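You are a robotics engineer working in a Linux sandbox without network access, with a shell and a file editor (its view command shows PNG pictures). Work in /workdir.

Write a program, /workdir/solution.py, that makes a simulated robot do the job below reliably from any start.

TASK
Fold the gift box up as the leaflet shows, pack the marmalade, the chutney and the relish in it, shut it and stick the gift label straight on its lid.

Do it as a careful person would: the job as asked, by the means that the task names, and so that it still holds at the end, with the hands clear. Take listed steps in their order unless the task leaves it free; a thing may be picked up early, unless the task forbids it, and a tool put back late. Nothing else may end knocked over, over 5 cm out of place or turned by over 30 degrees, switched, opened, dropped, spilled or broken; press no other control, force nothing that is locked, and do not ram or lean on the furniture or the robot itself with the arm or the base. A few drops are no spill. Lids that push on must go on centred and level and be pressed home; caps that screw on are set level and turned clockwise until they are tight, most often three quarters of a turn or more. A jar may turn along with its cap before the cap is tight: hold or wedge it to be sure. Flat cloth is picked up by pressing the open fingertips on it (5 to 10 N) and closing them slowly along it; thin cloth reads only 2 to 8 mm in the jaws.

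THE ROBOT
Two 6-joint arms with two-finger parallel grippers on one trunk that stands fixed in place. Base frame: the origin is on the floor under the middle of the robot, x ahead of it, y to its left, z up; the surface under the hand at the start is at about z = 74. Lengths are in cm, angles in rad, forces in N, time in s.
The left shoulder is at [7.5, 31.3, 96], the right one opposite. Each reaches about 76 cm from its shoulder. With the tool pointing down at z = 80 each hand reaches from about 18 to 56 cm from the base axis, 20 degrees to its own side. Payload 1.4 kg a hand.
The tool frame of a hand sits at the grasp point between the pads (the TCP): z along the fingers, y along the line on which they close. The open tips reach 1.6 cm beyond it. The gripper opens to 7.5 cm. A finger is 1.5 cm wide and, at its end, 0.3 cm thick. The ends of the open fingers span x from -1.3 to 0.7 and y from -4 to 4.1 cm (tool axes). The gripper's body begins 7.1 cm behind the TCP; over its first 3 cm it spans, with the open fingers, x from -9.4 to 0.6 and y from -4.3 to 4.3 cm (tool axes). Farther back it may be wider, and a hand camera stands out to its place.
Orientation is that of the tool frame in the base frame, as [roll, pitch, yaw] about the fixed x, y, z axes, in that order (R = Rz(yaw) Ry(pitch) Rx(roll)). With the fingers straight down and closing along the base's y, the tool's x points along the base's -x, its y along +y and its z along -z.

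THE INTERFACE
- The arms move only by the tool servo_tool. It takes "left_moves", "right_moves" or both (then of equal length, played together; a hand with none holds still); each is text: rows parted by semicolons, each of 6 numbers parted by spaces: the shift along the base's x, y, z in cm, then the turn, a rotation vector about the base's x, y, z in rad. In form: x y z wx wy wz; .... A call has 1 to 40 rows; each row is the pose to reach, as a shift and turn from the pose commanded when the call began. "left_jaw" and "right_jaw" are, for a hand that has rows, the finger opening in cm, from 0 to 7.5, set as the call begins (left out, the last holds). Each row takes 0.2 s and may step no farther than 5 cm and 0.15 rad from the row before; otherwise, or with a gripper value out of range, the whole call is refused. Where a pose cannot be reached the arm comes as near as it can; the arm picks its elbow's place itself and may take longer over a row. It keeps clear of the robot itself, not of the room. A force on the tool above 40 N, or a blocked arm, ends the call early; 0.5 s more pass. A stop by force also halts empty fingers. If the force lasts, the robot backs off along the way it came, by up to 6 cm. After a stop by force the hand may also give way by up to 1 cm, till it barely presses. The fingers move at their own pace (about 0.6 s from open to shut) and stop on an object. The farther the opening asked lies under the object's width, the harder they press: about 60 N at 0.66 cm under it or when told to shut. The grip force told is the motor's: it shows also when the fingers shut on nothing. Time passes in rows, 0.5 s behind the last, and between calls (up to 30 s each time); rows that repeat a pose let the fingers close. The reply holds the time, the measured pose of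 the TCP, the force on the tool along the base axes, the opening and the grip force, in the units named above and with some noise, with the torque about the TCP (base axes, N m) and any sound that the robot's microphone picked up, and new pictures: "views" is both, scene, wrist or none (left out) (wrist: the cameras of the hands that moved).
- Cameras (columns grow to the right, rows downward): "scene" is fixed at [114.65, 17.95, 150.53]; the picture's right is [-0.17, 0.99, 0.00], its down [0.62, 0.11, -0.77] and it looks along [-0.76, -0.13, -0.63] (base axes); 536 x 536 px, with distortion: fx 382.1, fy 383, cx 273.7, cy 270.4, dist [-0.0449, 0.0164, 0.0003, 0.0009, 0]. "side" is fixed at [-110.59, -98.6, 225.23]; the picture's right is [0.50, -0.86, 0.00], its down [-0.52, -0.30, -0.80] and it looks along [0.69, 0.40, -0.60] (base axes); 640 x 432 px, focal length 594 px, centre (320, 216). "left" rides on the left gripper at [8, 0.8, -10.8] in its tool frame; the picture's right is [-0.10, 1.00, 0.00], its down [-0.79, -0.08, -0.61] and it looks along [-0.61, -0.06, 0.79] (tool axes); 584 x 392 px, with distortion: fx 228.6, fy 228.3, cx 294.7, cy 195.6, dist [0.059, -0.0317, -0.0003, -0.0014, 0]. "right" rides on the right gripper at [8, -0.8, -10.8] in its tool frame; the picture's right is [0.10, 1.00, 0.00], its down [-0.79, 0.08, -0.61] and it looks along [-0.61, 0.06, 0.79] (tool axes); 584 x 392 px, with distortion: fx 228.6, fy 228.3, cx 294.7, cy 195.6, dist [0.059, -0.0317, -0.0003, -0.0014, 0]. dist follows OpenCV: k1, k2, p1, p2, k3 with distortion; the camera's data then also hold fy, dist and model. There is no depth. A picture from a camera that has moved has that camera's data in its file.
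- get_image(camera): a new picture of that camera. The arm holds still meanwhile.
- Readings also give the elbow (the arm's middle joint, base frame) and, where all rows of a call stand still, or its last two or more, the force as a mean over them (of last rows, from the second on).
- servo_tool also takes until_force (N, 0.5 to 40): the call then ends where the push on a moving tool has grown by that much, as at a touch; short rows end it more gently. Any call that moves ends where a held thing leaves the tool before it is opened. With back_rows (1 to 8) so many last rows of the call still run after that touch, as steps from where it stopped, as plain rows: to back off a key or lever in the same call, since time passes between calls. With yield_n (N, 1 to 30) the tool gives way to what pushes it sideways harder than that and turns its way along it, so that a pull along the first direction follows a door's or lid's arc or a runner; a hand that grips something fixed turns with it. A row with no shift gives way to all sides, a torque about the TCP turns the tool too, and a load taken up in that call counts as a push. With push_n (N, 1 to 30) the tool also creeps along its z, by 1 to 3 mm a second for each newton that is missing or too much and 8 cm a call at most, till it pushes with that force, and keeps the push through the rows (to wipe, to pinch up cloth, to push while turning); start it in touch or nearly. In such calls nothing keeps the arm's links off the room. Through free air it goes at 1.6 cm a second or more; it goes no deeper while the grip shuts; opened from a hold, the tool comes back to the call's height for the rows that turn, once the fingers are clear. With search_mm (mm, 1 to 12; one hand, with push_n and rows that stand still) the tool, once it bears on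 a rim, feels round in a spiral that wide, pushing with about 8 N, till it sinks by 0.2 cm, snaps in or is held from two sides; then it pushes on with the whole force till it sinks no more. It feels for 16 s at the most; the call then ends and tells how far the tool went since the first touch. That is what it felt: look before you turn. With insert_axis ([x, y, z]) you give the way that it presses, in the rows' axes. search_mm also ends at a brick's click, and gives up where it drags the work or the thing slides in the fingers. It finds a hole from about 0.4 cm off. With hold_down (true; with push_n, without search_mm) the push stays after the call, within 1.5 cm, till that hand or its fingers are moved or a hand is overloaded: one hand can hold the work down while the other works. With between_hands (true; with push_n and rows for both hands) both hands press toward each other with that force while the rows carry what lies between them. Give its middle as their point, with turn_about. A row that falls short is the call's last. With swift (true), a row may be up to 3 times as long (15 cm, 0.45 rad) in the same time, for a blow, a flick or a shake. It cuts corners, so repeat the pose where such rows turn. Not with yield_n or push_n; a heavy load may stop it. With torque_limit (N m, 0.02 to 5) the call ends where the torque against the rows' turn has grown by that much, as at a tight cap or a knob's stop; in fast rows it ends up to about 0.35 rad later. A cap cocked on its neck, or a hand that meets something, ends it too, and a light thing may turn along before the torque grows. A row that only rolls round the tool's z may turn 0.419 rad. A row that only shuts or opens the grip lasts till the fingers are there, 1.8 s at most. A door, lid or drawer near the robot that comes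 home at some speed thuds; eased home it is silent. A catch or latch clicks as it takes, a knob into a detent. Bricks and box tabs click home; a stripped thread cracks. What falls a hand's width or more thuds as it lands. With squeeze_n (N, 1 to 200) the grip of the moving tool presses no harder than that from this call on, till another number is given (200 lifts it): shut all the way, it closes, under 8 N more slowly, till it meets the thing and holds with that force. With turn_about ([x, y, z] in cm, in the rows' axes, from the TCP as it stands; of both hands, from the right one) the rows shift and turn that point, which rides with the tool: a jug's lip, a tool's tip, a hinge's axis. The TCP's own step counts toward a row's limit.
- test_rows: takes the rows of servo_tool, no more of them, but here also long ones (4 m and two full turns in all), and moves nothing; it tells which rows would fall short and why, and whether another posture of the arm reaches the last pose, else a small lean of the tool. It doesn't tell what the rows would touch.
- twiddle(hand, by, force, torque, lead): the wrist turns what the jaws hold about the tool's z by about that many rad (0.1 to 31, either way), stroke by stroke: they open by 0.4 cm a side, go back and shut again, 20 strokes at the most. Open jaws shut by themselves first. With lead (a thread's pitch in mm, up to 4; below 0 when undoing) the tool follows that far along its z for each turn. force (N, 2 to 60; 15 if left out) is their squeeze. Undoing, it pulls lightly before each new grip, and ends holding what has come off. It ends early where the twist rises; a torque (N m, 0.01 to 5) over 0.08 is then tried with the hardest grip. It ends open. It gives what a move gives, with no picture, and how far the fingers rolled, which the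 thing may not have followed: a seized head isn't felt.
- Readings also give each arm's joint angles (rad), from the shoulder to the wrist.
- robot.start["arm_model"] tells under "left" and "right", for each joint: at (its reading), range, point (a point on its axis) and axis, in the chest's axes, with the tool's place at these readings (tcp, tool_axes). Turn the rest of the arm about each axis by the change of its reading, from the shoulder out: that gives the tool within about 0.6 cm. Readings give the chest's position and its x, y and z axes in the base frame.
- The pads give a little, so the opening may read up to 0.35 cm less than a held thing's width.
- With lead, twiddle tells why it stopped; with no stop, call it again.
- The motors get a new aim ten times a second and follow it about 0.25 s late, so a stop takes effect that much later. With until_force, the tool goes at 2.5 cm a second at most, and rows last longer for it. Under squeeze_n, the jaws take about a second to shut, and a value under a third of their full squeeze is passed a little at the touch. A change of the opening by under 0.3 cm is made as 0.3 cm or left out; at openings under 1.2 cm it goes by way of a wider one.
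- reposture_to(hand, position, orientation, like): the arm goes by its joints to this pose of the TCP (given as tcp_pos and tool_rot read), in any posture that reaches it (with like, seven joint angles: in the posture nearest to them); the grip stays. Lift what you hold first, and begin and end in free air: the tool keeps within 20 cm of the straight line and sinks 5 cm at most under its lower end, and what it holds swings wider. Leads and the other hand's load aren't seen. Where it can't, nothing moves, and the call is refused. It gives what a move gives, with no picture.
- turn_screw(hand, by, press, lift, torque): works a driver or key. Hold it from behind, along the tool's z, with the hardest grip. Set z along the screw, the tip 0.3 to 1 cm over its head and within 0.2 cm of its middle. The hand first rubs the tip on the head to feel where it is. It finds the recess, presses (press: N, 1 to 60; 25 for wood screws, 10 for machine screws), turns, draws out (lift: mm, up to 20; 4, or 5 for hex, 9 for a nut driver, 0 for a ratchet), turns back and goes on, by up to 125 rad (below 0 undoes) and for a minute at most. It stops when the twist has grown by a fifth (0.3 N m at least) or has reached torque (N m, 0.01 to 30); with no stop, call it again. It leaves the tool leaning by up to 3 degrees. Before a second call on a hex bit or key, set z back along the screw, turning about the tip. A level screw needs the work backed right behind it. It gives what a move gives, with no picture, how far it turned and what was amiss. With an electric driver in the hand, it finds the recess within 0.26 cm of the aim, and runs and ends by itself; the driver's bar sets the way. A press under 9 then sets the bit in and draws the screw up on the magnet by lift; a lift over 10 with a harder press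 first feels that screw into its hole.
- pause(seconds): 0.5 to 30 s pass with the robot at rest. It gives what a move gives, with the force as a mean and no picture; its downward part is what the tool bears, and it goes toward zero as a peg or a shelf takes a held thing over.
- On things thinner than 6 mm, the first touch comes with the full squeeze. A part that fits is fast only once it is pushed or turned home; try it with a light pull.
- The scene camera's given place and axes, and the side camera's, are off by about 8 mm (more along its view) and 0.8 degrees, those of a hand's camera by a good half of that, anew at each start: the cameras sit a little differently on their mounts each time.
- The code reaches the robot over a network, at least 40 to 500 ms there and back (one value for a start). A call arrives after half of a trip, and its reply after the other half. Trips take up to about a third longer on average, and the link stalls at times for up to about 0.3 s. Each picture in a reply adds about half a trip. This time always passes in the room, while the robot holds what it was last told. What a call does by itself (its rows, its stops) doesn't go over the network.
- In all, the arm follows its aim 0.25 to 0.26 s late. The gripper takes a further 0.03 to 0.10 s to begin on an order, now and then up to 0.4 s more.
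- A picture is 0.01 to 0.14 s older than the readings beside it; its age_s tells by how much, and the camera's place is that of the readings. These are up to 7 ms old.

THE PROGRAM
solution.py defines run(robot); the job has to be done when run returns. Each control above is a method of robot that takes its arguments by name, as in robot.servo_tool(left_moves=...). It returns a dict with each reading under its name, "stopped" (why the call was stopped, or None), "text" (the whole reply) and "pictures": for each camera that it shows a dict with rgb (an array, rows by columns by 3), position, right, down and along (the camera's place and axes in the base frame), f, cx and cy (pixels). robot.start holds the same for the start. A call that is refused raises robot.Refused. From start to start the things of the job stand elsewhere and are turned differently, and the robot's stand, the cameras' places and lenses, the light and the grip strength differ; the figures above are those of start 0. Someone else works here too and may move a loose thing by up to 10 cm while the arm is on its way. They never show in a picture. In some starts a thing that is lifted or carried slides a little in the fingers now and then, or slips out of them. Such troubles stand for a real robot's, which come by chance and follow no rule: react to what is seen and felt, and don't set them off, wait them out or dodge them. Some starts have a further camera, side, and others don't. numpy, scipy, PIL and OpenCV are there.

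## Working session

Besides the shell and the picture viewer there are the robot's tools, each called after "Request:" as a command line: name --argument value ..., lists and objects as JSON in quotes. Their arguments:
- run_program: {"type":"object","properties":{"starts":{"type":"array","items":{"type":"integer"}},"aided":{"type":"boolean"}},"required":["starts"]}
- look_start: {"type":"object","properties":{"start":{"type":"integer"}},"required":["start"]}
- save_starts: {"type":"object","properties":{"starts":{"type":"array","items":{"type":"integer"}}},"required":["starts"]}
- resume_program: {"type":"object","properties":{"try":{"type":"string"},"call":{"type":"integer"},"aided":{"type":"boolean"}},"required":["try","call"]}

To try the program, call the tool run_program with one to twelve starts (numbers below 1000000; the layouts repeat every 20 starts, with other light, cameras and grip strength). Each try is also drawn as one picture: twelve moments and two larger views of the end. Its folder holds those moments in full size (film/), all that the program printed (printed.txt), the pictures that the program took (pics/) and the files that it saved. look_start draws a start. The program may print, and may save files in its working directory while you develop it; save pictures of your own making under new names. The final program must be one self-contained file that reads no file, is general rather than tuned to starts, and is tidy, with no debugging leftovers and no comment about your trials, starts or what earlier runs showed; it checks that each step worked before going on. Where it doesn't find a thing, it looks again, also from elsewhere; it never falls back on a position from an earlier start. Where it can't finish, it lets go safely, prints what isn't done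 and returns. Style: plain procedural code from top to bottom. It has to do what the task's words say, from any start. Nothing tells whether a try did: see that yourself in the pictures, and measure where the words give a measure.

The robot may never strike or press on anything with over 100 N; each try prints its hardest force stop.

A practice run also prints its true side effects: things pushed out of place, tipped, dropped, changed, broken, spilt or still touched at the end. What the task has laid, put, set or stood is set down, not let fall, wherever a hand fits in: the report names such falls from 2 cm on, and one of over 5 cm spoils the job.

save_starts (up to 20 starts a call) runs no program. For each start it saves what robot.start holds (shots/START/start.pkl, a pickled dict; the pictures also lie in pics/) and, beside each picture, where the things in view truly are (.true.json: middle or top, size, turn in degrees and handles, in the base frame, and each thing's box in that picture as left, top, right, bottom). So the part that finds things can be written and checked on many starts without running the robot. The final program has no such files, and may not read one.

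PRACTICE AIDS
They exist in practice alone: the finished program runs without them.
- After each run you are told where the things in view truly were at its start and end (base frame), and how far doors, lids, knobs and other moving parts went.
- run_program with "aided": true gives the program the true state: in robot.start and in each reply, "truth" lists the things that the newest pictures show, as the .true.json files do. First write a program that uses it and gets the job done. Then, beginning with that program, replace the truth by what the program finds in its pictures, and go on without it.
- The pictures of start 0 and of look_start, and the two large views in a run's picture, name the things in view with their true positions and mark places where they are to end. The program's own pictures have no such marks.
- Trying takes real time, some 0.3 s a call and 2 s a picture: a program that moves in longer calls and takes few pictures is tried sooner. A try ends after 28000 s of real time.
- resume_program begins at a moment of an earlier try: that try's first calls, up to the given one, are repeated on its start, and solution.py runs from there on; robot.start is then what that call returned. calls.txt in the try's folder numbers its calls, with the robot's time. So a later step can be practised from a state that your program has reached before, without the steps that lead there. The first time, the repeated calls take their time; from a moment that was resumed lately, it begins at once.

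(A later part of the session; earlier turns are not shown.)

```bash
cd /workdir && cat src/c_ctl.py
```

```text
# ---------------------------------------------------------------- moving the soft arms

FLEX = np.array([0, 0.03, 0.01, 0.19, 0.26, 0]) * DEG  # bend that the motors don't read, per N m
PLAY = np.array([0.17, 0.03, 0.03, 0.11, 0.15, 0]) * DEG  # and play that they don't read
DRAG = np.array([0.35, 1.15, 1.05, 0.85, 0.95, 0.87]) * DEG  # how far friction keeps each joint behind its aim


def motor_angles(hand):
    return np.delete(np.array(S['reply'][hand + '_joint angles']), 2)


def unread(hand, q):
    torques = gravity(hand, q)
    return S[hand]['offset'] + FLEX * torques + PLAY * np.r_[-S[hand]['swung'], np.tanh(20 * torques[1:])]


def true_angles(hand):
    q = motor_angles(hand)
    return q + unread(hand, q)


def where(hand):
    return fk(hand, true_angles(hand)) if S['robot'] else S[hand]['goal'].pose


def as_read(hand, q):
    return inv(S[hand]['base']) @ fk(hand, q)


def opening(hand):
    return S['reply'][hand + '_finger_gap'] if S['robot'] else S[hand]['goal'].jaw


def check(condition, complaint):
    """In a rehearsal, all goes as planned."""
    if S['robot'] and not condition:
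        raise Trouble(complaint)


def set_goal(hand, step):
    S[hand].update(goal=step, body=bodies(hand, step))


def anchor(hand):
    """Gives the arm its present pose as an absolute aim, so that later rows start from a known pose."""
    q = np.clip(motor_angles(hand), Q_LOW + 0.02, Q_HIGH - 0.02)
    T = as_read(hand, q)
    with suppress(S['robot'].Refused):
        S['reply'] = S['robot'].reposture_to(hand=hand, position=T[:3, 3].tolist(), like=np.insert(q, 2, 0).tolist(),
                                             orientation=Rotation.from_matrix(T[:3, :3]).as_euler('xyz').tolist())
    S[hand].update(aim=T, want=q, way=np.zeros(6))
    set_goal(hand, S[hand]['goal']._replace(pose=where(hand), force=ZERO))


def begin(robot):
    start = robot.start
    cameras = {name: camera_pose(picture) for name, picture in start['pictures'].items()}
    S.update(robot=robot, reply=start, cameras=cameras, caution=0, clicks=0, retry=0, tries=Counter(), views=[], blocks={}, table=rectangle(0, 99, 99), folds=dict.fromkeys(PANELS, 0), worn=dict.fromkeys(PANELS, 0), most=dict.fromkeys(PANELS, 0))
    for hand in SIDE:
        T = pose(Rotation.from_euler('xyz', start[hand + '_tool_rot']).as_matrix(), start[hand + '_tcp_pos'])
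        S[hand] = dict(offset=np.zeros(6), base=np.eye(4), stand=np.eye(4), swung=0, mount=inv(T) @ cameras.pop(hand), drag=DRAG, bias=np.zeros(6),
                       goal=Step(T, opening(hand)), holding=False, laden=False, load=LOAD[0, :3])
        anchor(hand)


def between(A, B, t):
    return placed(rotvec(t * logrot(B[:3, :3] @ A[:3, :3].T)) @ A[:3, :3], (1 - t) * apply(A, TIP) + t * apply(B, TIP), TIP)


def apart(A, B):
    return max(np.linalg.norm(apply(A, p) - apply(B, p)) for p in (TIP, ZERO)), np.linalg.norm(logrot(B[:3, :3] @ A[:3, :3].T))


def aim_for(hand, T, force, point):
    """The pose to command so that the tool truly comes to T against the joints' friction and pushes with force."""
    arm = S[hand]
    q = ik(hand, T)[0]
    q = q - unread(hand, q) + give(hand, q, force, point)
    change = (q - arm['want']) / (0.15 * DEG)
    arm.update(way=np.clip(arm['way'] + change, -1, 1), swung=np.clip(arm['swung'] + 0.3 * change[0], -1, 1), want=q)
    drag = arm['drag'] * [1, 0.28 + 0.1 * abs(gravity(hand, q)[1]), 1, 1, 1, 1]
    return as_read(hand, np.clip(q + arm['way'] * drag + arm['bias'], Q_LOW + 0.005, Q_HIGH - 0.005))


def rows_to(aims):
    """The aims of each hand, with as many aims between them as the limits on a row ask for."""
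    rows = {hand: [S[hand]['aim']] for hand in aims}
    for together in zip(*aims.values()):
        count = max(int(max(length / 4.6, angle / 0.145)) + 1 for length, angle in (apart(rows[hand][-1], T) for hand, T in zip(aims, together)))
        for hand, T in zip(aims, together):
            rows[hand] += [between(rows[hand][-1], T, (k + 1) / count) for k in range(count)]
    return {hand: poses[1:] for hand, poses in rows.items()}


def send(aims, **options):
    """Plays lists of aims, one list for each hand. Card that only brushes past both fingers can stop a call, which is then taken up again."""
    while S['robot'] and all(aims.values()):
        rows = rows_to(aims)
        for hand in rows:
            start, part = S[hand]['aim'], rows[hand][:40]
            options[hand + '_moves'] = '; '.join(' '.join('%.5f' % v for v in np.r_[T[:3, 3] - start[:3, 3], logrot(T[:3, :3] @ start[:3, :3].T)]) for T in part)
            S[hand]['aim'] = part[-1]
        reply = S['reply'] = S['robot'].servo_tool(**options)
        stop, done = reply['stopped'], 40
        S['clicks'] += reply['text'].count('click')
        if any(float(cm) + 8 * float(rad) > 1.5 for cm, rad in re.findall(r'short by ([\d.]+) cm and ([\d.]+) rad', reply['text'])):
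            stop = 'out of reach'
        if stop:
            rows = {hand: rows.get(hand, [S[hand]['aim']] * max(map(len, rows.values()))) for hand in SIDE}
            goals = {hand: S[hand]['goal'] for hand in SIDE}
            for hand in SIDE:
                anchor(hand)
            lost = re.search(r'(\d*) \((\w+) hand\): the held thing left', stop)
            if not lost or S[lost[2]]['laden']:
                raise Trouble('a move ended early: ' + stop)
            done = int(lost[1] or len(part)) - 1
            for hand in SIDE:
                set_goal(hand, goals[hand])
        aims = {hand: poses[done:] for hand, poses in rows.items()}


def move(ways, pace=1.0, spin=0.035, rest=1, **options):
    """Takes hands through lists of steps, at pace cm and spin rad a row; the jaws go to the last step's opening at once. A hand that holds the box pushes back."""
    if not S['robot']:
        for hand, steps in ways.items():
            set_goal(hand, steps[-1])
        return
    for hand, steps in list(ways.items()):
        holder = S[other(hand)]
        if holder['holding'] and not holder['goal'].jaw and any(np.any(step.force) for step in steps + [S[hand]['goal']]):
            ways.setdefault(other(hand), [holder['goal']._replace(force=np.r_[-step.force[:2], holder['goal'].force[2]]) for step in steps])
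    aims = {hand: [] for hand in ways}
    for hand in ways:
        S[hand]['want'] = motor_angles(hand)
        if ways[hand][-1].jaw != S[hand]['goal'].jaw:
            options[hand + '_jaw'] = float(np.clip(ways[hand][-1].jaw, 0, 7.5))
    for together in zip(*ways.values()):
        legs = [(hand, S[hand]['goal'], step) for hand, step in zip(ways, together)]
        count = max(int(max(*np.divide(apart(a.pose, b.pose), [pace, spin]), np.linalg.norm(b.force - a.force) / 3) - 1e-6) + 1 for _, a, b in legs)
        for hand, a, b in legs:
            aims[hand] += [aim_for(hand, between(a.pose, b.pose, t), a.force + t * (b.force - a.force), b.point) for t in np.arange(1, count + 1) / count]
            set_goal(hand, b)
    send({hand: rows + rows[-1:] * rest for hand, rows in aims.items()}, **options)


def play(hand, steps, **options):
    """Takes a hand through steps, with a call for each opening of the jaws."""
    for _, part in groupby(steps, lambda step: step.jaw):
        move({hand: list(part)}, **options)


def set_jaw(hand, jaw, rows=3, **options):
    """Moves the fingers alone."""
    set_goal(hand, S[hand]['goal']._replace(jaw=jaw))
    send({hand: [S[hand]['aim']] * rows}, **{hand + '_jaw': float(np.clip(jaw, 0, 7.5))}, **options)


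def let_go(hand):
    """Takes a hand off the card that it presses or grips."""
    arm, goal = S[hand], S[hand]['goal']
    arm['holding'] = False
    if (goal.touch or np.any(goal.force)) and not arm['laden']:
        jaw = max(goal.jaw, 3.5 * bool(goal.touch))
        if jaw > goal.jaw or np.any(goal.force):
            move({hand: [Step(goal.pose, jaw)]}, rest=0, squeeze_n=200)
        ends = np.array([shift(far * unit(up * EZ - goal.pose[:3, 2])) @ goal.pose for far in (4, 8) for up in (0, 0.5, 3)])
        room = slack(hand, Step(np.r_[ends, [goal.pose]], jaw))
        if room[-1] < 0.2:
            move({hand: [Step(ends[np.argmax(np.minimum(room[:-1], 0.2))], jaw)]}, rest=0)
        set_goal(hand, Step(*arm['goal'][:2]))


def route(hand, step):
    """Joint angles, one set for each row, that take a hand through free air to a step."""
    way = [true_angles(hand)]
    way += find_way(hand, way[0], ik(hand, step.pose)[0], step.jaw)
    rows = [way[:1]]
    for a, b in zip(way, way[1:]):
        poses = fk(hand, np.linspace(a, b, 13))
        spent = np.cumsum([0] + [max(np.divide(apart(*pair), [4, 0.135])) + 1e-6 for pair in zip(poses, poses[1:])])
        rows += [a + np.outer(np.interp(np.linspace(0, spent[-1], int(spent[-1]) + 2)[1:], spent, np.linspace(0, 1, 13)), b - a), [b]]
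    return np.concatenate(rows)


def stagger(routes, jaws):
    """Routes of one length, in which the second hand sets out as early as it safely may."""
    (first, these), (second, those) = routes.items()
    gaps = np.array([arms_gap(body(second, those, jaws[second]), middles) for middles in body(first, these, jaws[first])])
    for wait in range(len(these)):
        times = np.arange(max(len(these), wait + len(those)))
        i, j = np.minimum(times, len(these) - 1), np.clip(times - wait, 0, len(those) - 1)
        if (gaps[i, j] > 6)[(i < len(these) - 1) & (j > 0)].all():
            return {first: these[i], second: those[j]}


def hindered(hand, steps):
    return min(arms_slack(bodies(hand, step), S[other(hand)]['body']) for step in steps) < 1.5


def busy(hand):
    return S[hand]['laden'] or bool(S[hand]['goal'].touch) or np.any(S[hand]['goal'].force)


def travel(plans):
    """Takes hands through free air to the first of their steps, and an idle hand out of the way of those steps."""
    hands = sorted(plans, key=lambda hand: hindered(hand, plans[hand][:1]))
    for hand in hands:
        let_go(hand)
        S[hand]['base'] = S[hand]['stand']
    if not busy(other(hands[0])) and hindered(hands[0], plans[hands[0]][:1 if hands[1:] else None]):
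        park(other(hands[0]))
    starts, jaws, routes = {hand: Step(where(hand), S[hand]['goal'].jaw) for hand in hands}, {hand: plans[hand][0].jaw for hand in hands}, {}
    for hand in hands:
        routes[hand] = S['robot'] and route(hand, plans[hand][0])
        set_goal(hand, Step(*plans[hand][0][:2]))
    if S['robot']:
        for hand in hands:
            set_goal(hand, starts[hand])
        rows = stagger(routes, jaws) if hands[1:] else routes
        move({hand: [Step(T, jaws[hand]) for T in fk(hand, rows[hand][1:])] for hand in hands}, pace=4.5, spin=0.145, rest=0, squeeze_n=200)
        for hand in hands:
            learn_friction(hand, routes[hand][-1] - routes[hand][-5:][0])


def carry(hand, steps, load):
    """Travels with a thing in the fingers; load is its middle in the tool's frame."""
    S[hand]['load'] = load
    try:
        travel({hand: [step._replace(jaw=0) for step in steps]})
    finally:
        S[hand]['load'] = LOAD[0, :3]


def learn_friction(hand, moved):
    """Adapts the model of the joints' friction to where a free move has ended."""
    arm = S[hand]
    miss = np.clip(arm['want'] - motor_angles(hand), -0.8 * DEG, 0.8 * DEG) * (arm['way'] * moved > 2 * DEG)
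    arm['drag'] = np.clip(arm['drag'] + 0.15 * miss * arm['way'], 0.5 * DRAG, 1.7 * DRAG)
    arm['bias'] = np.clip(arm['bias'] + 0.15 * miss, -0.5 * DEG, 0.5 * DEG)


def parked(hand):
    return Step(pose(DOWN, [30, 38 * SIDE[hand], 98]), S[hand]['goal'].jaw)


def park(hand):
    travel({hand: [parked(hand)]})


def lag(hand):
    goal = S[hand]['goal']
    return apply(goal.pose, goal.point) - apply(where(hand), goal.point)


def follow(hand, steps, **options):
    """Takes a hand through steps one by one, pushing the harder the more it has fallen behind."""
    extra = ZERO
    for step in steps:
        move({hand: [step._replace(force=step.force + extra)]}, rest=0, **options)
        extra = 0.9 * extra + 1.6 * lag(hand)
        extra = extra / max(1, np.linalg.norm(extra) / 6)
```

```bash
cd /workdir && grep -n "def survey" -A48 src/f_track.py
```

```text
202:def survey(hands=tuple(SIDE)):
203-    """Looks how the box stands and how far each crease is folded, from other places too if need be. A hand that holds the box leaves it last."""
204-    if not S['robot']:
205-        return travel({hand: [parked(hand)] for hand in hands})
206-    rims = place_marks(state_frames(card_state()[None]), EDGE_MARKS[::4], ZERO)[0][0]
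207-    for offset in [(-6, 19, 30), (4, 14, 34), (-10, 26, 36), (0, 24, 28)]:
208-        last = [hand for hand in hands if S[hand]['holding']] or list(filter(busy, hands))
209-        try:
210-            for some in filter(None, [[hand for hand in hands if hand not in last], last]):
211-                turn_cameras(some, rims, offset)
212-        except Trouble as trouble:
213-            note('TROUBLE in survey %s' % trouble)
214-            for hand in last:
215-                let_go(hand)
216-            continue
217-        for hand in hands:
218-            anchor(hand)
219-        if track([look(name) for name in [*hands, *S['cameras']]]):
220-            return
221-    raise Trouble('the box is not to be made out')
222-
223-
224-def box_unmoved(hands):
225-    """Tells from a glance whether the box is where it is thought to be; if so, the hands make up for the little that they are off until they travel again."""
226-    if not S['robot']:
227-        return True
228-    views = [look(name) for name in [*hands, *S['cameras']][:3]]
229-    state, fit, cameras = refine_card(views, card_state(), card_state(), (6, 4, 3, 2, 1.5))
230-    errors = [S['box'] @ inv(on_table(*state[:3] * [1, 1, DEG])) @ camera @ inv(view.pose) for view, camera in zip(views, cameras)]
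231-    slips = {hand: (error @ where(hand) - where(hand))[:3, 3] * [1, 1, 0] for hand, error in zip(hands, errors)}
232-    log('glance %.2f' % fit, *[slip[:2] for slip in slips.values()])
233-    if fit < 0.22 or np.abs(list(slips.values())).max() > 1:
234-        return False
235-    for hand in hands:
236-        S[hand]['base'] = shift(0.85 * slips[hand]) @ S[hand]['base']
237-    return True
238-
239-
240-def approach(plans):
241-    travel(plans)
242-    check(box_unmoved(plans), 'the box has been moved')
243-
244-
```

```bash
cd /workdir && ./lg 107 8 230 | awk '$1>=300 && $1<=335'; echo; ./lg 107 7 230 | awk '$1>=350 && $1<=385'; echo;  ./lg 107 14 230 | awk '$1>=480 && $1<=600'; echo; ./lg 107 5 230 | tail -6
```

```text
308 ## > q0.56 40 -2 1 (0.0 0.0 -0) lfe=87(83)
308 ## 546s raise_side l 
308 raise its side l 0.53 (-4.3 21.7 2.2 z+6-2-7 x-2-9-0)
308 hold r 0.48 (0.0 -0.8 0.4 z+2+5-7 x+5-6-4)
312 glance 0.54 [-0.03 0. ] [0.14 -0.14]
314 !! stopped stopped in row 13 (left hand): the force on the tool passed its limit at 47 N (the readings are from
316 ## 560s TROUBLE a move ended early: stopped in row 13 (left hand): the force on the tool passed its limit at 47 N (the readings are from after the stop); the commanded pose is now the measured one
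324 ## > q0.56 40 -2 1 (-0.0 0.1 0) 
324 ## 568s raise_side l 
324 raise its side l 0.54 (-4.3 21.7 2.2 z+6-2-7 x-2-9-0)
324 hold r 0.48 (0.0 -0.8 0.4 z+2+5-7 x+5-6-4)
328 glance 0.53 [-0.06 0.03] [0.08 -0.13]
330 !! stopped stopped in row 13 (left hand): the force on the tool passed its limit at 48 N (the readings are from
332 ## 583s TROUBLE a move ended early: stopped in row 13 (left hand): the force on the tool passed its limit at 48 N (the readings are from after the stop); the commanded pose is now the measured one

359 ## > q0.49 39 -3 2 (0.1 0.2 0) back=87(92) lbe=83(89) lfe=83(88) li=94(90) rbe=85(91) TRUE li=87 lbe=90
359 ## 693s raise_side r 
359 raise its side r 0.54 (-4.5 -22.2 2.2 z+6+1-7 x-1+9-0)
359 hold l 0.59 (-0.0 4.4 0.3 z-0-3-9 x+0+9-3)
363 glance 0.53 [0.05 0.21] [0.07 0.14]
365 !! stopped stopped in row 12 (right hand): the force on the tool passed its limit at 48 N (the readings are fro
367 ## 711s TROUBLE a move ended early: stopped in row 12 (right hand): the force on the tool passed its limit at 48 N (the readings are from after the stop); the commanded pose is now the measured one
375 ## > q0.51 39 -3 2 (-0.0 0.0 0) lbe=83(90) lfe=84(90) li=95(90) TRUE li=88 lbe=90 lfe=90
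375 ## 720s raise_side r 
375 raise its side r 0.54 (-4.6 -22.2 2.2 z+6+1-7 x-1+9-0)
375 hold l 0.59 (-0.0 4.4 0.3 z-0-3-9 x+0+9-3)
379 glance 0.54 [0.02 0.26] [0.32 0.08]
381 !! stopped stopped in row 13 (right hand): the force on the tool passed its limit at 48 N (the readings are fro
383 ## 735s TROUBLE a move ended early: stopped in row 13 (right hand): the force on the tool passed its limit at 48 N (the readings are from after the stop); the commanded pose is now the measured one

480 44 -12 -7 (0.1 -0.1 -0) lid=-43(5) rbe=86(90) tilt 0
486 ## > q0.54 44 -12 -8 (0.1 0.0 -1) lbe=87(79) lfe=89(81) lo=37(44) rbe=85(90)
486 roll its side over l -0.13 (0.0 13.8 6.3 z+6-5-5 x-7-4-4)
489 at [-1.23 9.74 3.69] lag [-0.27 0.48 -0.05] rot [1. 0. 0.] F [-2. 4. 2.] gap 4.38 0.5
490 44 -12 -7 (-0.0 -0.1 0) li=29(16) lo=90(37) lt=98(0) rbe=88(85) rfe=93(88) tilt 0
491 at [-1.13 9.53 3.91] lag [-0.37 0.43 -0.07] rot [1. 0. -1.] F [3. -2. -1.] gap 1.73 53.2
492 at [-1.12 9.52 5.21] lag [-0.38 0.65 0.43] rot [1. 0. -0.] F [0. -2. -5.] gap 1.59 19.6
493 at [-1.12 9.38 5.46] lag [-0.38 0.58 0.18] rot [2. 1. -0.] F [6. -7. -3.] gap 1.47 53.0
494 at [-1.31 9.22 5.45] lag [-0.19 0.74 -0.11] rot [6. -1. -2.] F [-7. 11. 13.] gap 1.47 53.2
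495 !! heard: click, click
495 at [-1.26 9.5 5.17] lag [-0.24 0.46 0.17] rot [6. -1. -2.] F [-7. 11. 11.] gap 1.46 53.2
495 at [-1.26 9.5 5.17] lag [-0.24 0.46 0.17] rot [6. -1. -2.] F [-7. 11. 11.] gap 1.46 53.2
496 44 -12 -8 (-0.0 -0.3 0) li=99(16) lo=90(37) lt=81(0) rbe=98(85) rfe=103(88) ro=4(0) tilt 4
497 !! stopped stopped in row 1 (left hand): the force on the tool passed its limit at 40 N (the readings are from 
499 ## 892s TROUBLE a move ended early: stopped in row 1 (left hand): the force on the tool passed its limit at 40 N (the readings are from after the stop); the commanded pose is now the measured one
509 ## > q0.43 43 -12 -3 (-0.9 -0.2 5) lfe=85(89) li=-4(16) lo=92(37) TRUE li=98 lt=81
509 no room: the left hand has no room to roll its side over
509 ## 902s move [40 -6 0] c0.8 n0
513 glance 0.40 [0.05 0.2 ] [-0.04 0.06]
515 slide at [-1.64 13.58 -0.11] lag [0.61 0.29 0.5 ] rot [0. -1. 1.] F [2. -4. 7.] gap 0.0 40.7
515 slide at [-7.18 -8.02 0.21] lag [0.23 -0.01 0.12] rot [-1. -1. 1.] F [1. -4. 8.] gap 0.0 40.9
523 ## > q0.50 40 -5 -1 (0.0 0.7 -1) li=4(-4) TRUE li=98 lt=81 lbe=90
523 ## 929s close_side l 
523 hold the walls up r 1.04 (0.6 -7.8 5.8 z-0+6-7 x+0+7+6)
523 take the front wall l 1.08 (-5.8 4.5 3.4 z+0-2-9 x+0+9-2)
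527 glance 0.53 [-0.02 0.17]
532 landed at [1.22 -10.26 5.06] lag [0.62 0.18 0.52] rot [1. -2. 0.] F [0. 0. 8.] gap 1.8 0.0
533 drawn at [0.83 -9.71 4.73] lag [0.53 0.22 0.51] rot [0. -2. 1.] F [2. -4. 20.] gap 1.75 0.0
541 ## > q0.49 40 -5 -1 (0.0 -0.1 -0) 
541 roll its side over l -0.29 (-0.0 13.8 6.3 z+3-6-6 x-9-2-2)
544 at [-0.51 9.95 2.94] lag [0.51 0.27 0.7 ] rot [1. -1. -0.] F [-4. 5. 1.] gap 4.35 0.0
545 40 -6 -1 (-0.0 -0.1 -0) lbe=90(83) lfe=90(84) li=98(6) lt=81(0) rfe=95(91) tilt 0
546 at [-0.57 10.06 3.03] lag [0.57 -0.1 0.81] rot [0. -1. 0.] F [-3. 1. -3.] gap 0.87 53.1
547 at [0.12 10.18 5.72] lag [-0.12 -0.01 -0.08] rot [-0. 0. -0.] F [-0. -0. -3.] gap 1.38 0.1
548 at [0.09 9.92 5.71] lag [-0.09 0.04 -0.07] rot [-0. 0. 0.] F [4. -2. 0.] gap 0.86 53.1
549 at [-0.06 9.89 5.7 ] lag [0.06 0.07 -0.36] rot [1. -1. -1.] F [-3. 7. 11.] gap 1.0 53.2
550 at [-0.09 9.82 5.8 ] lag [0.09 0.14 -0.46] rot [1. -1. -1.] F [-4. 7. 11.] gap 1.06 53.3
551 at [-0.15 9.86 5.51] lag [0.15 0.31 0.13] rot [0. -0. 0.] F [5. -5. -2.] gap 1.29 0.4
552 at [-0.1 9.94 5.51] lag [0.1 0.02 0.13] rot [-0. -0. 0.] F [4. -4. 1.] gap 0.87 53.0
553 at [-0.14 9.94 5.4 ] lag [0.14 0.02 -0.06] rot [2. -1. -1.] F [-5. 7. 10.] gap 1.1 53.0
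554 at [-0.15 9.96 5.31] lag [0.15 -0. 0.03] rot [2. -2. -1.] F [-4. 9. 9.] gap 1.25 53.4
555 at [-0.12 9.8 5.4 ] lag [0.12 0.37 0.24] rot [0. -0. 1.] F [6. -5. -1.] gap 1.38 0.6
556 at [-0.12 9.92 5.35] lag [0.12 0.04 0.29] rot [-0. -0. 0.] F [5. -7. -0.] gap 0.88 53.4
557 at [-0.24 9.89 5.09] lag [0.24 0.07 0.25] rot [2. -2. -1.] F [-5. 9. 10.] gap 1.16 52.9
558 at [-0.19 9.9 5.11] lag [0.19 0.06 0.23] rot [2. -2. -1.] F [-4. 10. 10.] gap 1.35 53.2
559 at [-0.04 9.77 5.51] lag [0.04 0.4 0.13] rot [0. -0. 0.] F [5. -5. -1.] gap 1.33 0.1
560 at [-0.04 9.83 5.48] lag [0.04 0.13 0.16] rot [-0. 0. 0.] F [4. -5. 0.] gap 0.88 52.9
561 at [-0.17 9.87 5.25] lag [0.17 0.09 0.09] rot [2. -1. -1.] F [-5. 8. 8.] gap 1.13 52.5
562 at [-0.15 9.87 5.23] lag [0.15 0.09 0.11] rot [3. -1. -1.] F [-5. 9. 10.] gap 1.29 53.1
562 at [-0.15 9.87 5.23] lag [0.15 0.09 0.11] rot [3. -1. -1.] F [-5. 9. 10.] gap 1.29 53.1
563 40 -6 -1 (-0.0 -0.1 -0) lbe=90(83) lfe=90(84) li=86(6) lt=94(0) rbe=97(91) rfe=103(91) tilt 0
574 ## > q0.52 40 -6 1 (-0.1 -0.3 2) back=86(90) rbe=82(91) TRUE lbe=90
574 ## 1026s raise_side r 
574 raise its side r 0.54 (-4.5 -22.2 2.2 z+6+1-7 x-1+9-0)
574 hold l 0.59 (-0.0 4.4 0.3 z-0-3-9 x+0+9-3)
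578 glance 0.60 [-0.05 0.1 ] [0.08 0.17]
580 !! stopped stopped in row 13 (right hand): the force on the tool passed its limit at 50 N (the readings are fro
582 ## 1043s TROUBLE a move ended early: stopped in row 13 (right hand): the force on the tool passed its limit at 50 N (the readings are from after the stop); the commanded pose is now the measured one
590 ## > q0.54 40 -6 1 (-0.0 -0.0 -0) lbe=83(90) TRUE lt=93
590 ## 1051s raise_side r 
590 raise its side r 0.54 (-4.6 -22.2 2.2 z+6+1-7 x-1+9-0)
590 hold l 0.59 (-0.0 4.4 0.3 z-0-3-9 x+0+9-3)
594 glance 0.59 [0.01 0.13] [0.11 0.06]
596 !! stopped stopped in row 12 (right hand): the force on the tool passed its limit at 48 N (the readings are fro
598 ## 1066s TROUBLE a move ended early: stopped in row 12 (right hand): the force on the tool passed its limit at 48 N (the readings are from after the stop); the commanded pose is now the measured one

379 at [-2. 9.45 5.02] lag [0.5 0.51 0.32] rot [4. -2. -2.] F [-4. 8. 11.] gap 1.2 52.5
379 at [-2. 9.45 5.02] lag [0.5 0.51 0.32] rot [4. -2. -2.] F [-4. 8. 11.] gap 1.2 52.5
380 40 -1 5 (-0.5 -0.3 3) lbe=90(83) li=92(22) lo=90(36) lt=88(0) rbe=75(81) rfe=116(105) tilt 0
391 ## > q0.48 38 -1 16 (-2.5 -0.9 14) lfe=84(89) li=62(90) lt=33(90) rbe=75(81) rfe=94(105) TRUE lt=87 lbe=90 li=92
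391 no room: the left hand has no room to roll its side over
391 {'reposture_to': (39, 42), 'servo_tool': (205, 1115), 'left': (38, 47), 'right': (33, 39), 'scene': (50, 67), 'side': (26, 26)}
```

```bash
cd /workdir && ls runs/107_start8 | head -50 | tr '\n' ' '; sed -n 312,318p runs/107_start8/calls.txt | cut -c1-400; cat src/a_kin.py | sed -n 60,150p
```

```text
c103.pkl c128.pkl c142.pkl c160.pkl c178.pkl c209.pkl c229.pkl c249.pkl c270.pkl c284.pkl c304.pkl c320.pkl c336.pkl c352.pkl c374.pkl c432.pkl c448.pkl c464.pkl c47.pkl c480.pkl c496.pkl c66.pkl c85.pkl calls.txt film film.png log.txt pics printed.txt solution.py views.pkl 312 552.9 s get_image
313 555.4 s servo_tool
314 558.4 s servo_tool
315 559.2 s reposture_to
316 560.0 s reposture_to
317 562.6 s servo_tool
318 566.8 s servo_tool


def on_table(x, y, yaw):
    return pose(turn(EZ, yaw), [x, y, TABLE])


def heading(T):
    return np.arctan2(T[1, 0], T[0, 0])


def inv(T):
    return pose(T[:3, :3].T, -T[:3, :3].T @ T[:3, 3])


def apply(T, points):
    points = np.asarray(points, float)
    if T.ndim == 2:
        return (points.reshape(-1, 3) @ T[:3, :3].T + T[:3, 3]).reshape(points.shape)
    return points @ np.swapaxes(T[..., :3, :3], -1, -2) + (T[..., None, :3, 3] if points.ndim > 1 else T[..., :3, 3])


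def nudge(T, x):
    return T @ pose(rotvec(x[3:]), x[:3])


def placed(R, p, point):
    """The pose with axes R that has its own point at p."""
    return pose(R, p - R @ np.asarray(point, float))


# ---------------------------------------------------------------- the arms' kinematics

DOWN = np.diag([-1., 1., -1.])
TIP = np.array([0, 0, 1.6])
Q_LOW = np.array([-2.583, -1.536, 0.035, -1.536, 0.035, -2.059])
Q_HIGH = np.array([3.019, 2.059, 3.054, 1.536, 3.107, 2.059])
AXES = {hand: [-s * EZ, EY, EY, EY, s * EZ, -s * EX] for hand, s in SIDE.items()}
MASSES = [(1, 1.24, [0, 0, 13.2]), (2, 0.85, [12.2, 0, 5.4]), (3, 0.46, [5.8, 0, 3]), (4, 0.35, [3.5, 0, 0]), (5, 0.75, [9, 0, 0])]
STIFFNESS = np.array([8000., 8000, 8000, 1000, 1000, 1000])  # N cm per rad


def links(hand, q):
    """Frames of the six joints and of the tool."""
    places = [[6, 30 * SIDE[hand], 96], [2, 0, 0], [0, 0, 26.4], [24.5, 0, 6], [7.4, 0, 0], [0, 0, 0]]
    frames = [S[hand]['base']]
    for j, zero in enumerate([0, 0, np.pi / 2, 0, np.pi / 2, 0]):
        frames.append(frames[-1] @ pose(turn(AXES[hand][j], q[..., j] - zero), places[j]))
    return frames[1:] + [frames[-1] @ pose(turn(EY, np.pi / 2), [16.63, 0, -4.4])]


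def fk(hand, q):
    return links(hand, q)[-1]


def ik(hand, T):
    """Joint angles for tool poses, and the least margin to a limit (below 0: out of reach)."""
    s, T = SIDE[hand], inv(S[hand]['base']) @ T
    x, y, z = np.moveaxis(apply(T, [-4.4, 0, -16.63]) - [6, 30 * s, 96], -1, 0)
    yaw = np.arctan2(y, x)
    R = turn(EZ, -yaw) @ T[..., :3, :3] @ turn(EY, -np.pi / 2)
    pitch = wrap(np.arctan2(-R[..., 2, 0], R[..., 0, 0]) - np.pi / 2) + np.pi / 2
    aside = np.arcsin(np.clip(R[..., 1, 0], -1, 1))
    R = turn(EZ, -aside) @ turn(EY, -pitch) @ R
    roll = np.arctan2(R[..., 2, 1], R[..., 1, 1])
    out, up = np.hypot(x, y) - 2 - 7.4 * np.cos(pitch), z + 7.4 * np.sin(pitch)
    upper, fore, span = 26.4, np.hypot(24.5, 6), np.hypot(out, up)
    bend = np.arccos(np.clip((span ** 2 - upper ** 2 - fore ** 2) / (2 * upper * fore), -1, 1))
    shoulder = np.arctan2(out, up) - np.arctan2(fore * np.sin(bend), upper + fore * np.cos(bend))
    elbow = bend + np.arctan2(6, 24.5)
    q = np.stack([-s * yaw, shoulder, elbow, pitch - shoulder - elbow + np.pi / 2, np.pi / 2 + s * aside, -s * roll], -1)
    return q, np.minimum(np.minimum(q - Q_LOW, Q_HIGH - q).min(-1), (upper + fore - span) / 10)


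def give(hand, q, force, point):
    """How far the joints give when a point of the tool pushes with a force."""
    frames = links(hand, q)
    at = (frames[6][..., :3, :3] @ np.asarray(point)[..., None])[..., 0] + frames[6][..., :3, 3]
    torques = [(np.cross(at - T[..., :3, 3], force) * (T[..., :3, :3] @ axis)).sum(-1) for T, axis in zip(frames, AXES[hand])]
    return np.stack(torques, -1) / STIFFNESS


def gravity(hand, q):
    """Torques of the arm's own weight, in N m."""
    frames, torques = links(hand, q), np.zeros(6)
    for k, mass, middle in MASSES:
        for j in range(1, k + 1):
            axis, arm = frames[j][:3, :3] @ AXES[hand][j], apply(frames[k], middle) - frames[j][:3, 3]
            torques[j] += 0.0981 * mass * (arm[0] * axis[1] - arm[1] * axis[0])
    return torques
```

```bash
cd /workdir && cat src/z_dbg.py; cat lg
```

```text
import pickle, os, time
np.set_printoptions(precision=2, suppress=True, linewidth=200)
TRUTH = {}; CALLS = [0]; REAL = {}; OFF = []; NOTES = []
LONG = {'front wall': 'front', 'back wall': 'back', 'tuck flap': 'tuck', 'lid': 'lid'}
for _s in SIDE: LONG.update({_s + ' front ear': _s + ' front ear', _s + ' back ear': _s + ' back ear', _s + ' outer wall': _s + ' outer', _s + ' wall top': _s + ' top', _s + ' inner wall': _s + ' inner', _s + ' lid wing': _s + ' wing'})
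def short(n): return n if ' ' not in n else ''.join(w[0] for w in n.split())
def log(*a):
    if S['robot'] and not OFF: print(CALLS[0], *a, file=open('log.txt', 'a'))
    elif S.get('verbose'): print(*a)
def note(t):
    NOTES.append(t); log('##' if t[0] == ' ' or not S['robot'] else '## %.0fs' % S['reply']['time_s'], t)
class Spy:
    def __init__(self, robot): self.r = robot; self.start = robot.start; self.Refused = robot.Refused
    def __getattr__(self, k):
        def f(**kw):
            t0 = time.time(); r = getattr(self.r, k)(**kw); CALLS[0] += 1; REAL.setdefault(kw.get('camera', k), []).append(time.time() - t0)
            for t in r.get('truth', []) if r.get('pictures') else []: TRUTH[t['name']] = dict(t, call=CALLS[0])
            for l in r['text'].split('\n'):
                if any(w in l for w in ('out of reach', 'sound', 'heard', 'click', 'thud')) and 'can: row 1 (' not in l: log('!!', l[:170])
            if r.get('stopped'): log('!! stopped', r['stopped'][:100])
            return r
        return f
def save_state(name):
    pickle.dump(({k: v for k, v in S.items() if k not in ('robot', 'reply', 'left', 'right', 'blocks', 'tries', 'views')}, {h: dict(S[h], goal=tuple(S[h]['goal'])) for h in SIDE}, {k: tuple(b) for k, b in S['blocks'].items()}, CALLS[0]), open(name + '.pkl', 'wb'))
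def load_state(robot, path):
    a, arms, blocks, CALLS[0] = pickle.load(open('/workdir/runs/' + path + '.pkl', 'rb'))
    if '/c' in path: CALLS[0] = int(path.split('/c')[1])
    S.update(a, tries=Counter(), views=[], robot=None); S['blocks'] = {k: Block(*b) for k, b in blocks.items()}
    for h in SIDE: S[h] = arms[h]; set_goal(h, Step(*arms[h]['goal']))
    if robot: S.update(robot=Spy(robot), reply=robot.start)
def true_folds(since, T=TRUTH): return {LONG[n[9:]]: t['now'] for n, t in T.items() if 'now' in t and t['call'] > since}
def true_box(T=TRUTH):
    b = T['gift box']; yaw = (b['yaw'] + 90) * DEG
    d = [(np.arctan2(t['axis'][1], t['axis'][0]) - yaw + np.pi / 4) % (np.pi / 2) - np.pi / 4 for n, t in T.items() if 'wall' in n and t['call'] == b['call']]
    return on_table(*b['centre'][:2], yaw + np.mean(d + [0]))
def state_text(box, folds, was_box, was):
    d = inv(was_box) @ box
    return '%.0f %.0f %.0f (%.1f %.1f %.0f) ' % (*box[:2, 3], heading(box) / DEG, *d[:2, 3], heading(d) / DEG) + ' '.join('%s=%.0f(%.0f)' % (short(n), a, was[n]) for n, a in sorted(folds.items()) if abs(a - was[n]) > 3.5)
def tracked(state, fit):
    folds = dict(zip(NAMES[1:], state[3:])); T = on_table(*state[:3] * [1, 1, DEG]); text = ''
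    if 'gift box' in TRUTH:
        got = true_folds(CALLS[0] - 3); d = inv(true_box()) @ T
        for sd in SIDE:
            if sd + ' top' in got and sd + ' inner' in got and abs(got[sd + ' top'] - folds[sd + ' top']) < 25: got[sd + ' inner'] += got.pop(sd + ' top') - folds[sd + ' top']
        text = ' '.join('%s=%.0f' % (short(n), a) for n, a in got.items() if abs(a - folds[n]) > 5) + (' tilt %s' % TRUTH['gift box']['tilt'] if TRUTH['gift box']['tilt'] > 1 else '')
        if np.abs(d[:2, 3]).max() > .3 or abs(heading(d)) > DEG: text += ' off %.1f %.1f %.1f' % (*d[:2, 3], heading(d) / DEG)
    note('  > q%.2f ' % fit + state_text(T, folds, S['box'], S['folds']) + (' TRUE ' + text if text else ''))
    if S['reply']['time_s'] > LIMIT: raise KeyboardInterrupt
_survey = survey
def survey(hands=tuple(SIDE)):
    _survey(hands)
    if S['robot'] and len(hands) == 2: save_state('c%d' % (CALLS[0] - 2 - len(S['cameras'])))
LIMIT = 1700


def inbox(p): return apply(inv(S['box']), p)
def descr(step):
    T = inv(S['box']) @ step.pose
    return '(%.1f %.1f %.1f z%+.0f%+.0f%+.0f x%+.0f%+.0f%+.0f)' % (*apply(T, TIP), *T[:3, 2] * 9, *T[:3, 0] * 9)
def say(tag, hand, spare, *steps): log(' ', tag, hand[0], '%.2f' % spare, *[descr(s) for s in steps])
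def why(hand, step, alone=True):
    q, m = ik(hand, step.pose); a = body(hand, q, step.jaw); q2 = q + give(hand, q, step.force, step.point); b = body(hand, q2, step.jaw)
    o = {'limit%s' % q.round(1): (20 * (min(m, (q2 - Q_LOW).min(), (Q_HIGH - q2).min()) - .05) - S['caution'], 0), 'arms': (min(arms_gap(a, S[other(hand)]['body'][0]) - 1.5, arms_gap(b, S[other(hand)]['body'][1]) - 2.5), 0)}
    def put(k, g): o[k] = (g.min(), g.argmin())
    put('table', a[:, 2] - TABLE + .6 * ON_FINGER - RADII - MARGINS)
    for k, bl in S['blocks'].items(): put(k, block_distance(bl, a) - RADII - MARGINS - S['caution'])
    for k, f in panel_frames(step.folds).items(): put(k, panel_distance(k, f, a) + 9 * (k in step.touch) * ON_FINGER - RADII - MARGINS)
    put('trunk', np.min([block_distance(bl, p) for bl in TRUNK for p in (a, b)], 0) - RADII - .8 - S['caution'])
    if alone: del o['arms']
    k = min(o, key=lambda k: o[k][0]); return '%s#%d %.2f' % (k, o[k][1], o[k][0])
def chosen(hand, plans, spares, costs, purpose):
    if not (S['robot'] and not OFF or S.get('verbose')): return
    steps, spare = plans[costs.argmin()], spares[:, costs.argmin()]
    say(purpose, hand, spare.min(), steps[1], steps[len(steps) // 2], steps[-3])
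    if spare.min() < -0.4 and S.get('verbose'):
        full = np.array([[slack(hand, s, True) for s in p] for p in plans])
        for k in np.argsort(-full.min(1))[:2]: print('    step', full[k].argmin(), descr(plans[k][full[k].argmin()]), why(hand, plans[k][full[k].argmin()]))
    elif spare.min() < 0.1: log('  tight: step', spare.argmin(), 'of', len(steps), why(hand, steps[spare.argmin()]))
def probe(hand, tag=''):
    if not S['robot']: return
    r = S['reply']; g = S[hand]['goal']
    log('   ', tag, 'at', inbox(apply(where(hand), g.point)), 'lag', S['box'][:3, :3].T @ lag(hand), 'rot', (S['box'][:3, :3].T @ logrot(g.pose[:3, :3] @ where(hand)[:3, :3].T) / DEG).round(0), 'F', (S['box'][:3, :3].T @ r[hand + '_wrist_force']).round(0), 'gap', opening(hand), r[hand + '_finger_force'])
def show(hand):
    if not S['robot']: return
    probe(hand); S['tag'] = 'show'; look('scene'); S['tag'] = None
    if TRUTH: log('     ', state_text(true_box(), true_folds(CALLS[0] - 1), S['box'], S['folds']), 'tilt', TRUTH['gift box']['tilt'])
def label_now(tag):
    if not S['robot']: return
    S['tag'] = 'show'; look('scene'); S['tag'] = None
    if TRUTH: t = TRUTH['gift label']; log(tag, CALLS[0] - t['call'], apply(inv(true_box()), t['centre']), t['yaw'] - TRUTH['gift box']['yaw'], t['tilt'], t['foot_top_z'])
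_look = look
def look(name):
    v = _look(name); enc = lambda a: cv2.imencode('.png', a.astype(np.uint8), [cv2.IMWRITE_PNG_COMPRESSION, 1])[1]
    import sys
    pickle.dump(dict(view=(enc(v.rgb), v.pose, v.lens, v.dist, v.name, enc(v.clear)), call=CALLS[0], tag=S.get('tag') or sys._getframe(1).f_code.co_name, box=S['box'], folds=dict(S['folds']), q={h: true_angles(h) for h in SIDE}, gaps={h: opening(h) for h in SIDE},
                     blocks={k: tuple(b) for k, b in S['blocks'].items()}, note=NOTES[-1:], truth={n: t for n, t in TRUTH.items() if t['call'] == CALLS[0]}), open('views.pkl', 'ab'))
    return v
def wrapped(job):
    t0 = time.time()
    try: job()
    except (Trouble, KeyboardInterrupt) as e: print('GAVE UP', e, [n for n in NOTES if n[0] != ' '][-2:])
    except Exception as e:
        import traceback; traceback.print_exc(file=open('log.txt', 'a')); print('CRASH', repr(e)[:100], traceback.extract_tb(e.__traceback__)[-1][1:3])
    print('real %.0f cpu %.0f jobs %d' % (time.time() - t0, time.process_time(), len([n for n in NOTES if n[0] != ' '])))
    log({k: (len(v), round(sum(v))) for k, v in REAL.items()})
def scratch(robot, job):
    begin(Spy(robot))
    for t in robot.start.get('truth', []): TRUTH[t['name']] = dict(t, call=0)
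    wrapped(job)
def resume(robot, job):
    load_state(robot, FROM); wrapped(job)
#!/bin/bash
grep -v 'unseen\|tight:' /workdir/runs/$1_start$2/log.txt | sed -E 's/ +/ /g; s/\[ /[/g; s/(\([-0-9. ]+z[-+0-9]+ x[-+0-9]+\)) \(.*/\1/' | cut -c1-${3:-170}
```

```bash
cd /workdir && sed -n 95,249p src/b_box.py
```

```text
    panel, rest = PANELS[name], rest_after(name, farthest or degrees)
    return np.ptp(panel.corners @ panel.out[1::-1]) * (np.interp(max(abs(rest), S['worn'][name]), [0, 27], [0.073, 0.0125]) * (degrees - rest) + 0.08 * np.sign(degrees - (farthest or rest)))


def note_fold(name, degrees):
    S['folds'][name] = rest_after(name, degrees)
    S['worn'][name] = max(S['worn'][name], abs(S['folds'][name]))


# ---------------------------------------------------------------- room to move

def balls(xs, ys, zs, radius, margin):
    return [(x, y, z, radius, margin) for x in xs for y in ys for z in zs]


FINGER = np.array(balls([-.3, .3], [.15], [1.35], .3, .2) + balls([-1.1, -.4, .2], [.2], [.5], .4, .25) + balls([-2, -1, .1], [.35], [-.6], .5, .3)
                  + balls([-3.1, -1.6, -.1], [.5], [-1.9], .7, .4) + balls([-4.4, -2.4, -.4], [.85], [-3.3], 1, .5)
                  + balls([-6.6, -4.6, -2.6, -.7], [1.25], [-4.9], 1.3, .6) + balls([-8.2, -5.7, -3.2, -.9], [1.4], [-6.4], 1.6, .7))
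PALM = np.array(balls([-8, -5.6, -3.2, -.9], [-2.9, 0, 2.9], [-7.4], 1.7, .7) + balls([-4.4], [0], [-10.5, -13.5, -16.6], 3.3, .9)
                + balls([0, 2, 4, 6], [0], [-12.4], 1.2, .9) + balls([8.6], [0], [-11.8], 2.1, .9))
WRIST = np.array([(3.7, 0, 1, 3.6, 1.2), (3.2, 0, 6.5, 3.8, 1.2), (7.4, 0, 6.5, 4.1, 1.2)])
FOREARM = np.array([(0, 0, 0, 6.5, 1.2), (4.5, 0, 5, 5.2, 1.2), (24.5, 0, 6, 4.5, 1.2)] + balls([8, 12, 16, 20], [0], [6], 3.8, 1.2))
LOAD = np.array([(-4.4, 0, -12, 3.1, 1)])  # while the hand is empty, this ball lies within it
RADII, MARGINS = np.concatenate([FINGER, FINGER, PALM, LOAD, WRIST, FOREARM])[:, 3:].T
ON_FINGER = np.arange(len(RADII)) < 2 * len(FINGER)
ON_CAMERA = 2 * len(FINGER) + len(PALM) - 1
BULKY = (RADII > 0.9) | (RADII < 0.35)
Block = namedtuple('Block', 'pose low high')
TRUNK = [Block(np.eye(4), [-8, -43, 80], [17, 43, 86]), Block(np.eye(4), [-5, -5, 80], [5, 5, 200])]

# A tool pose, the jaws' opening, the push and the tool's point that gives it, the folds that differ there and the panels that the fingers may touch.
Step = namedtuple('Step', 'pose jaw force point folds touch', defaults=(0, ZERO, TIP, None, ()))


def other(hand):
    return 'left' if hand == 'right' else 'right'


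def body(hand, q, jaw):
    """Middles of the balls that cover the arm from its elbow on."""
    frames = links(hand, q)
    finger = FINGER[:, :3] + np.multiply.outer(jaw, EY / 2)[..., None, :]
    parts = [(6, finger), (6, finger * [1, -1, 1]), (6, PALM[:, :3]), (6, [S[hand]['load']]), (3, WRIST[:, :3]), (2, FOREARM[:, :3])]
    return np.concatenate([apply(frames[k], points) for k, points in parts], -2)


def block_distance(block, points):
    points = np.moveaxis(apply(inv(block.pose), points), -1, 0)
    beyond = np.array([np.maximum(low - part, part - high) for part, low, high in zip(points, block.low, block.high)])
    return np.sqrt((np.maximum(beyond, 0) ** 2).sum(0)) + np.minimum(beyond.max(0), 0)


def panel_distance(name, frame, points):
    points = apply(inv(frame), points)
    return np.hypot(np.maximum(outside(PANELS[name].corners, points), 0), points[..., 2] - CARD / 2) - CARD / 2


def arms_gap(middles, others):
    these = middles[..., BULKY, :]
    gaps = (cdist(others[BULKY], these.reshape(-1, 3)) - RADII[BULKY, None]).min(0)
    return (gaps.reshape(these.shape[:-1]) - RADII[BULKY]).min(-1)


def bodies(hand, step):
    """The arm's balls as they truly are and as they are commanded, and the least margin to a joint's limit."""
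    q, margin = ik(hand, step.pose)
    middles = body(hand, q, step.jaw)
    q = q - S[hand]['offset'] + (give(hand, q, step.force, step.point) if np.any(step.force) else 0)
    aimed = apply(inv(S[hand]['base']), body(hand, q, step.jaw))
    return middles, aimed, np.minimum(margin, np.minimum(q - Q_LOW, Q_HIGH - q).min(-1))


def arms_slack(these, those):
    return np.minimum(arms_gap(these[0], those[0]) - 1.5, arms_gap(these[1], those[1]) - 2.5)


def card_slack(middles, frames, touch):
    gaps = [panel_distance(name, frame, middles) + (name in touch) * ON_FINGER * 9 for name, frame in frames.items()]
    return (np.min(gaps, 0) - RADII - MARGINS).min(-1)


def slack(hand, step, alone=False):
    """Room to spare, in cm, for a step or a stack of like steps; below 0 the arm is too near to something or to a limit."""
    middles, aimed, margin = bodies(hand, step)
    gaps = np.min([middles[..., 2] - TABLE + 0.6 * ON_FINGER] + [block_distance(block, middles) - S['caution'] for block in S['blocks'].values()], 0)
    own = np.linalg.norm(aimed[..., ON_CAMERA, None, :] - aimed[..., -len(FOREARM):, :], axis=-1) - RADII[ON_CAMERA] - FOREARM[:, 3]
    borne = 1 - outside(S['table'], step.pose[..., :3, 3]) + 999 * (np.asarray(step.force)[..., 2] > -5)
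    return np.min([(gaps - RADII - MARGINS).min(-1), borne, card_slack(middles, panel_frames(step.folds), step.touch), 20 * margin - 1 - S['caution'], own.min(-1) - 0.5]
                  + [(block_distance(block, points) - RADII).min(-1) - 0.8 - S['caution'] for block in TRUNK for points in (middles, aimed)]
                  + ([] if alone else [arms_slack((middles, aimed), S[other(hand)]['body'])]), 0)


def slack_of_reachable(hand, step, wanted=True, alone=False):
    spare = np.full(len(step.pose), -9.0)
    able = wanted & (ik(hand, step.pose)[1] > 0.04)
    if able.any():
        parts = [np.asarray(part)[able] if np.ndim(part) > plain else part for part, plain in zip(step, (2, 0, 1, 1))]
        spare[able] = slack(hand, Step(*parts, *step[4:]), alone)
    return spare


def tightness(spare):
    return np.exp(-2 * np.maximum(spare, -8))


def rate(hand, plans, alone):
    """The room that each of several plans with like steps has at each step; alone leaves the other arm aside."""
    spare = [np.zeros(len(plans))]
    for steps in zip(*plans):
        stack = Step(*(np.array(part) for part in list(zip(*steps))[:4]), *steps[0][4:])
        spare.append(slack_of_reachable(hand, stack, spare[-1] > -2, alone))
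    return np.array(spare[1:])


def joint_distance(a, b):
    return np.linalg.norm((a - b) * [40, 40, 35, 25, 20, 10], axis=-1)


def joint_line(a, b, spacing):
    return np.linspace(a, b, int(joint_distance(a, b) / spacing) + 2)[1:]


def find_way(hand, start, goal, jaw):
    """Joint angles to pass through on a free way: two random trees are grown till they meet, and the corners are cut."""
    def spare(q):
        return slack(hand, Step(fk(hand, q), jaw))
    ends = [(q, spare(q) - 0.15) for q in (start, goal)]

    def free(a, b):
        q = joint_line(a, b, 1.0)
        return (spare(q) >= np.min([np.minimum(room + 0.06 * joint_distance(q, end), 1.0) for end, room in ends], 0)).all()
    if free(start, goal):
        return [goal]
    chance = np.random.default_rng(0)
    trees = [[[start]], [[goal]]]
    for count in range(3000):
        tree, far_tree = trees[count % 2], trees[1 - count % 2]
        branch = tree[chance.integers(len(tree))]
        size = chance.choice([2, 5, 10])
        T = fk(hand, branch[-1])
        q, margin = ik(hand, pose(rotvec(chance.normal(0, 0.03 * size, 3)) @ T[:3, :3], T[:3, 3] + size * (chance.normal(0, 0.7, 3) + 0.6 * EZ)))
        if margin < 0.1 or not free(branch[-1], q):
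            continue
        tree.append(branch + [q])
        for far in sorted(far_tree, key=lambda far: joint_distance(far[-1], q))[:3]:
            if free(q, far[-1]):
                way = (tree[-1] + far[::-1])[::-1 if count % 2 else 1]
                short, at = [], 0
                while at < len(way) - 1:
                    at = next(k for k in range(len(way) - 1, at, -1) if k == at + 1 or free(way[at], way[k]))
                    short.append(way[at])
                return short
    raise Trouble('the %s hand finds no free way' % hand)
```

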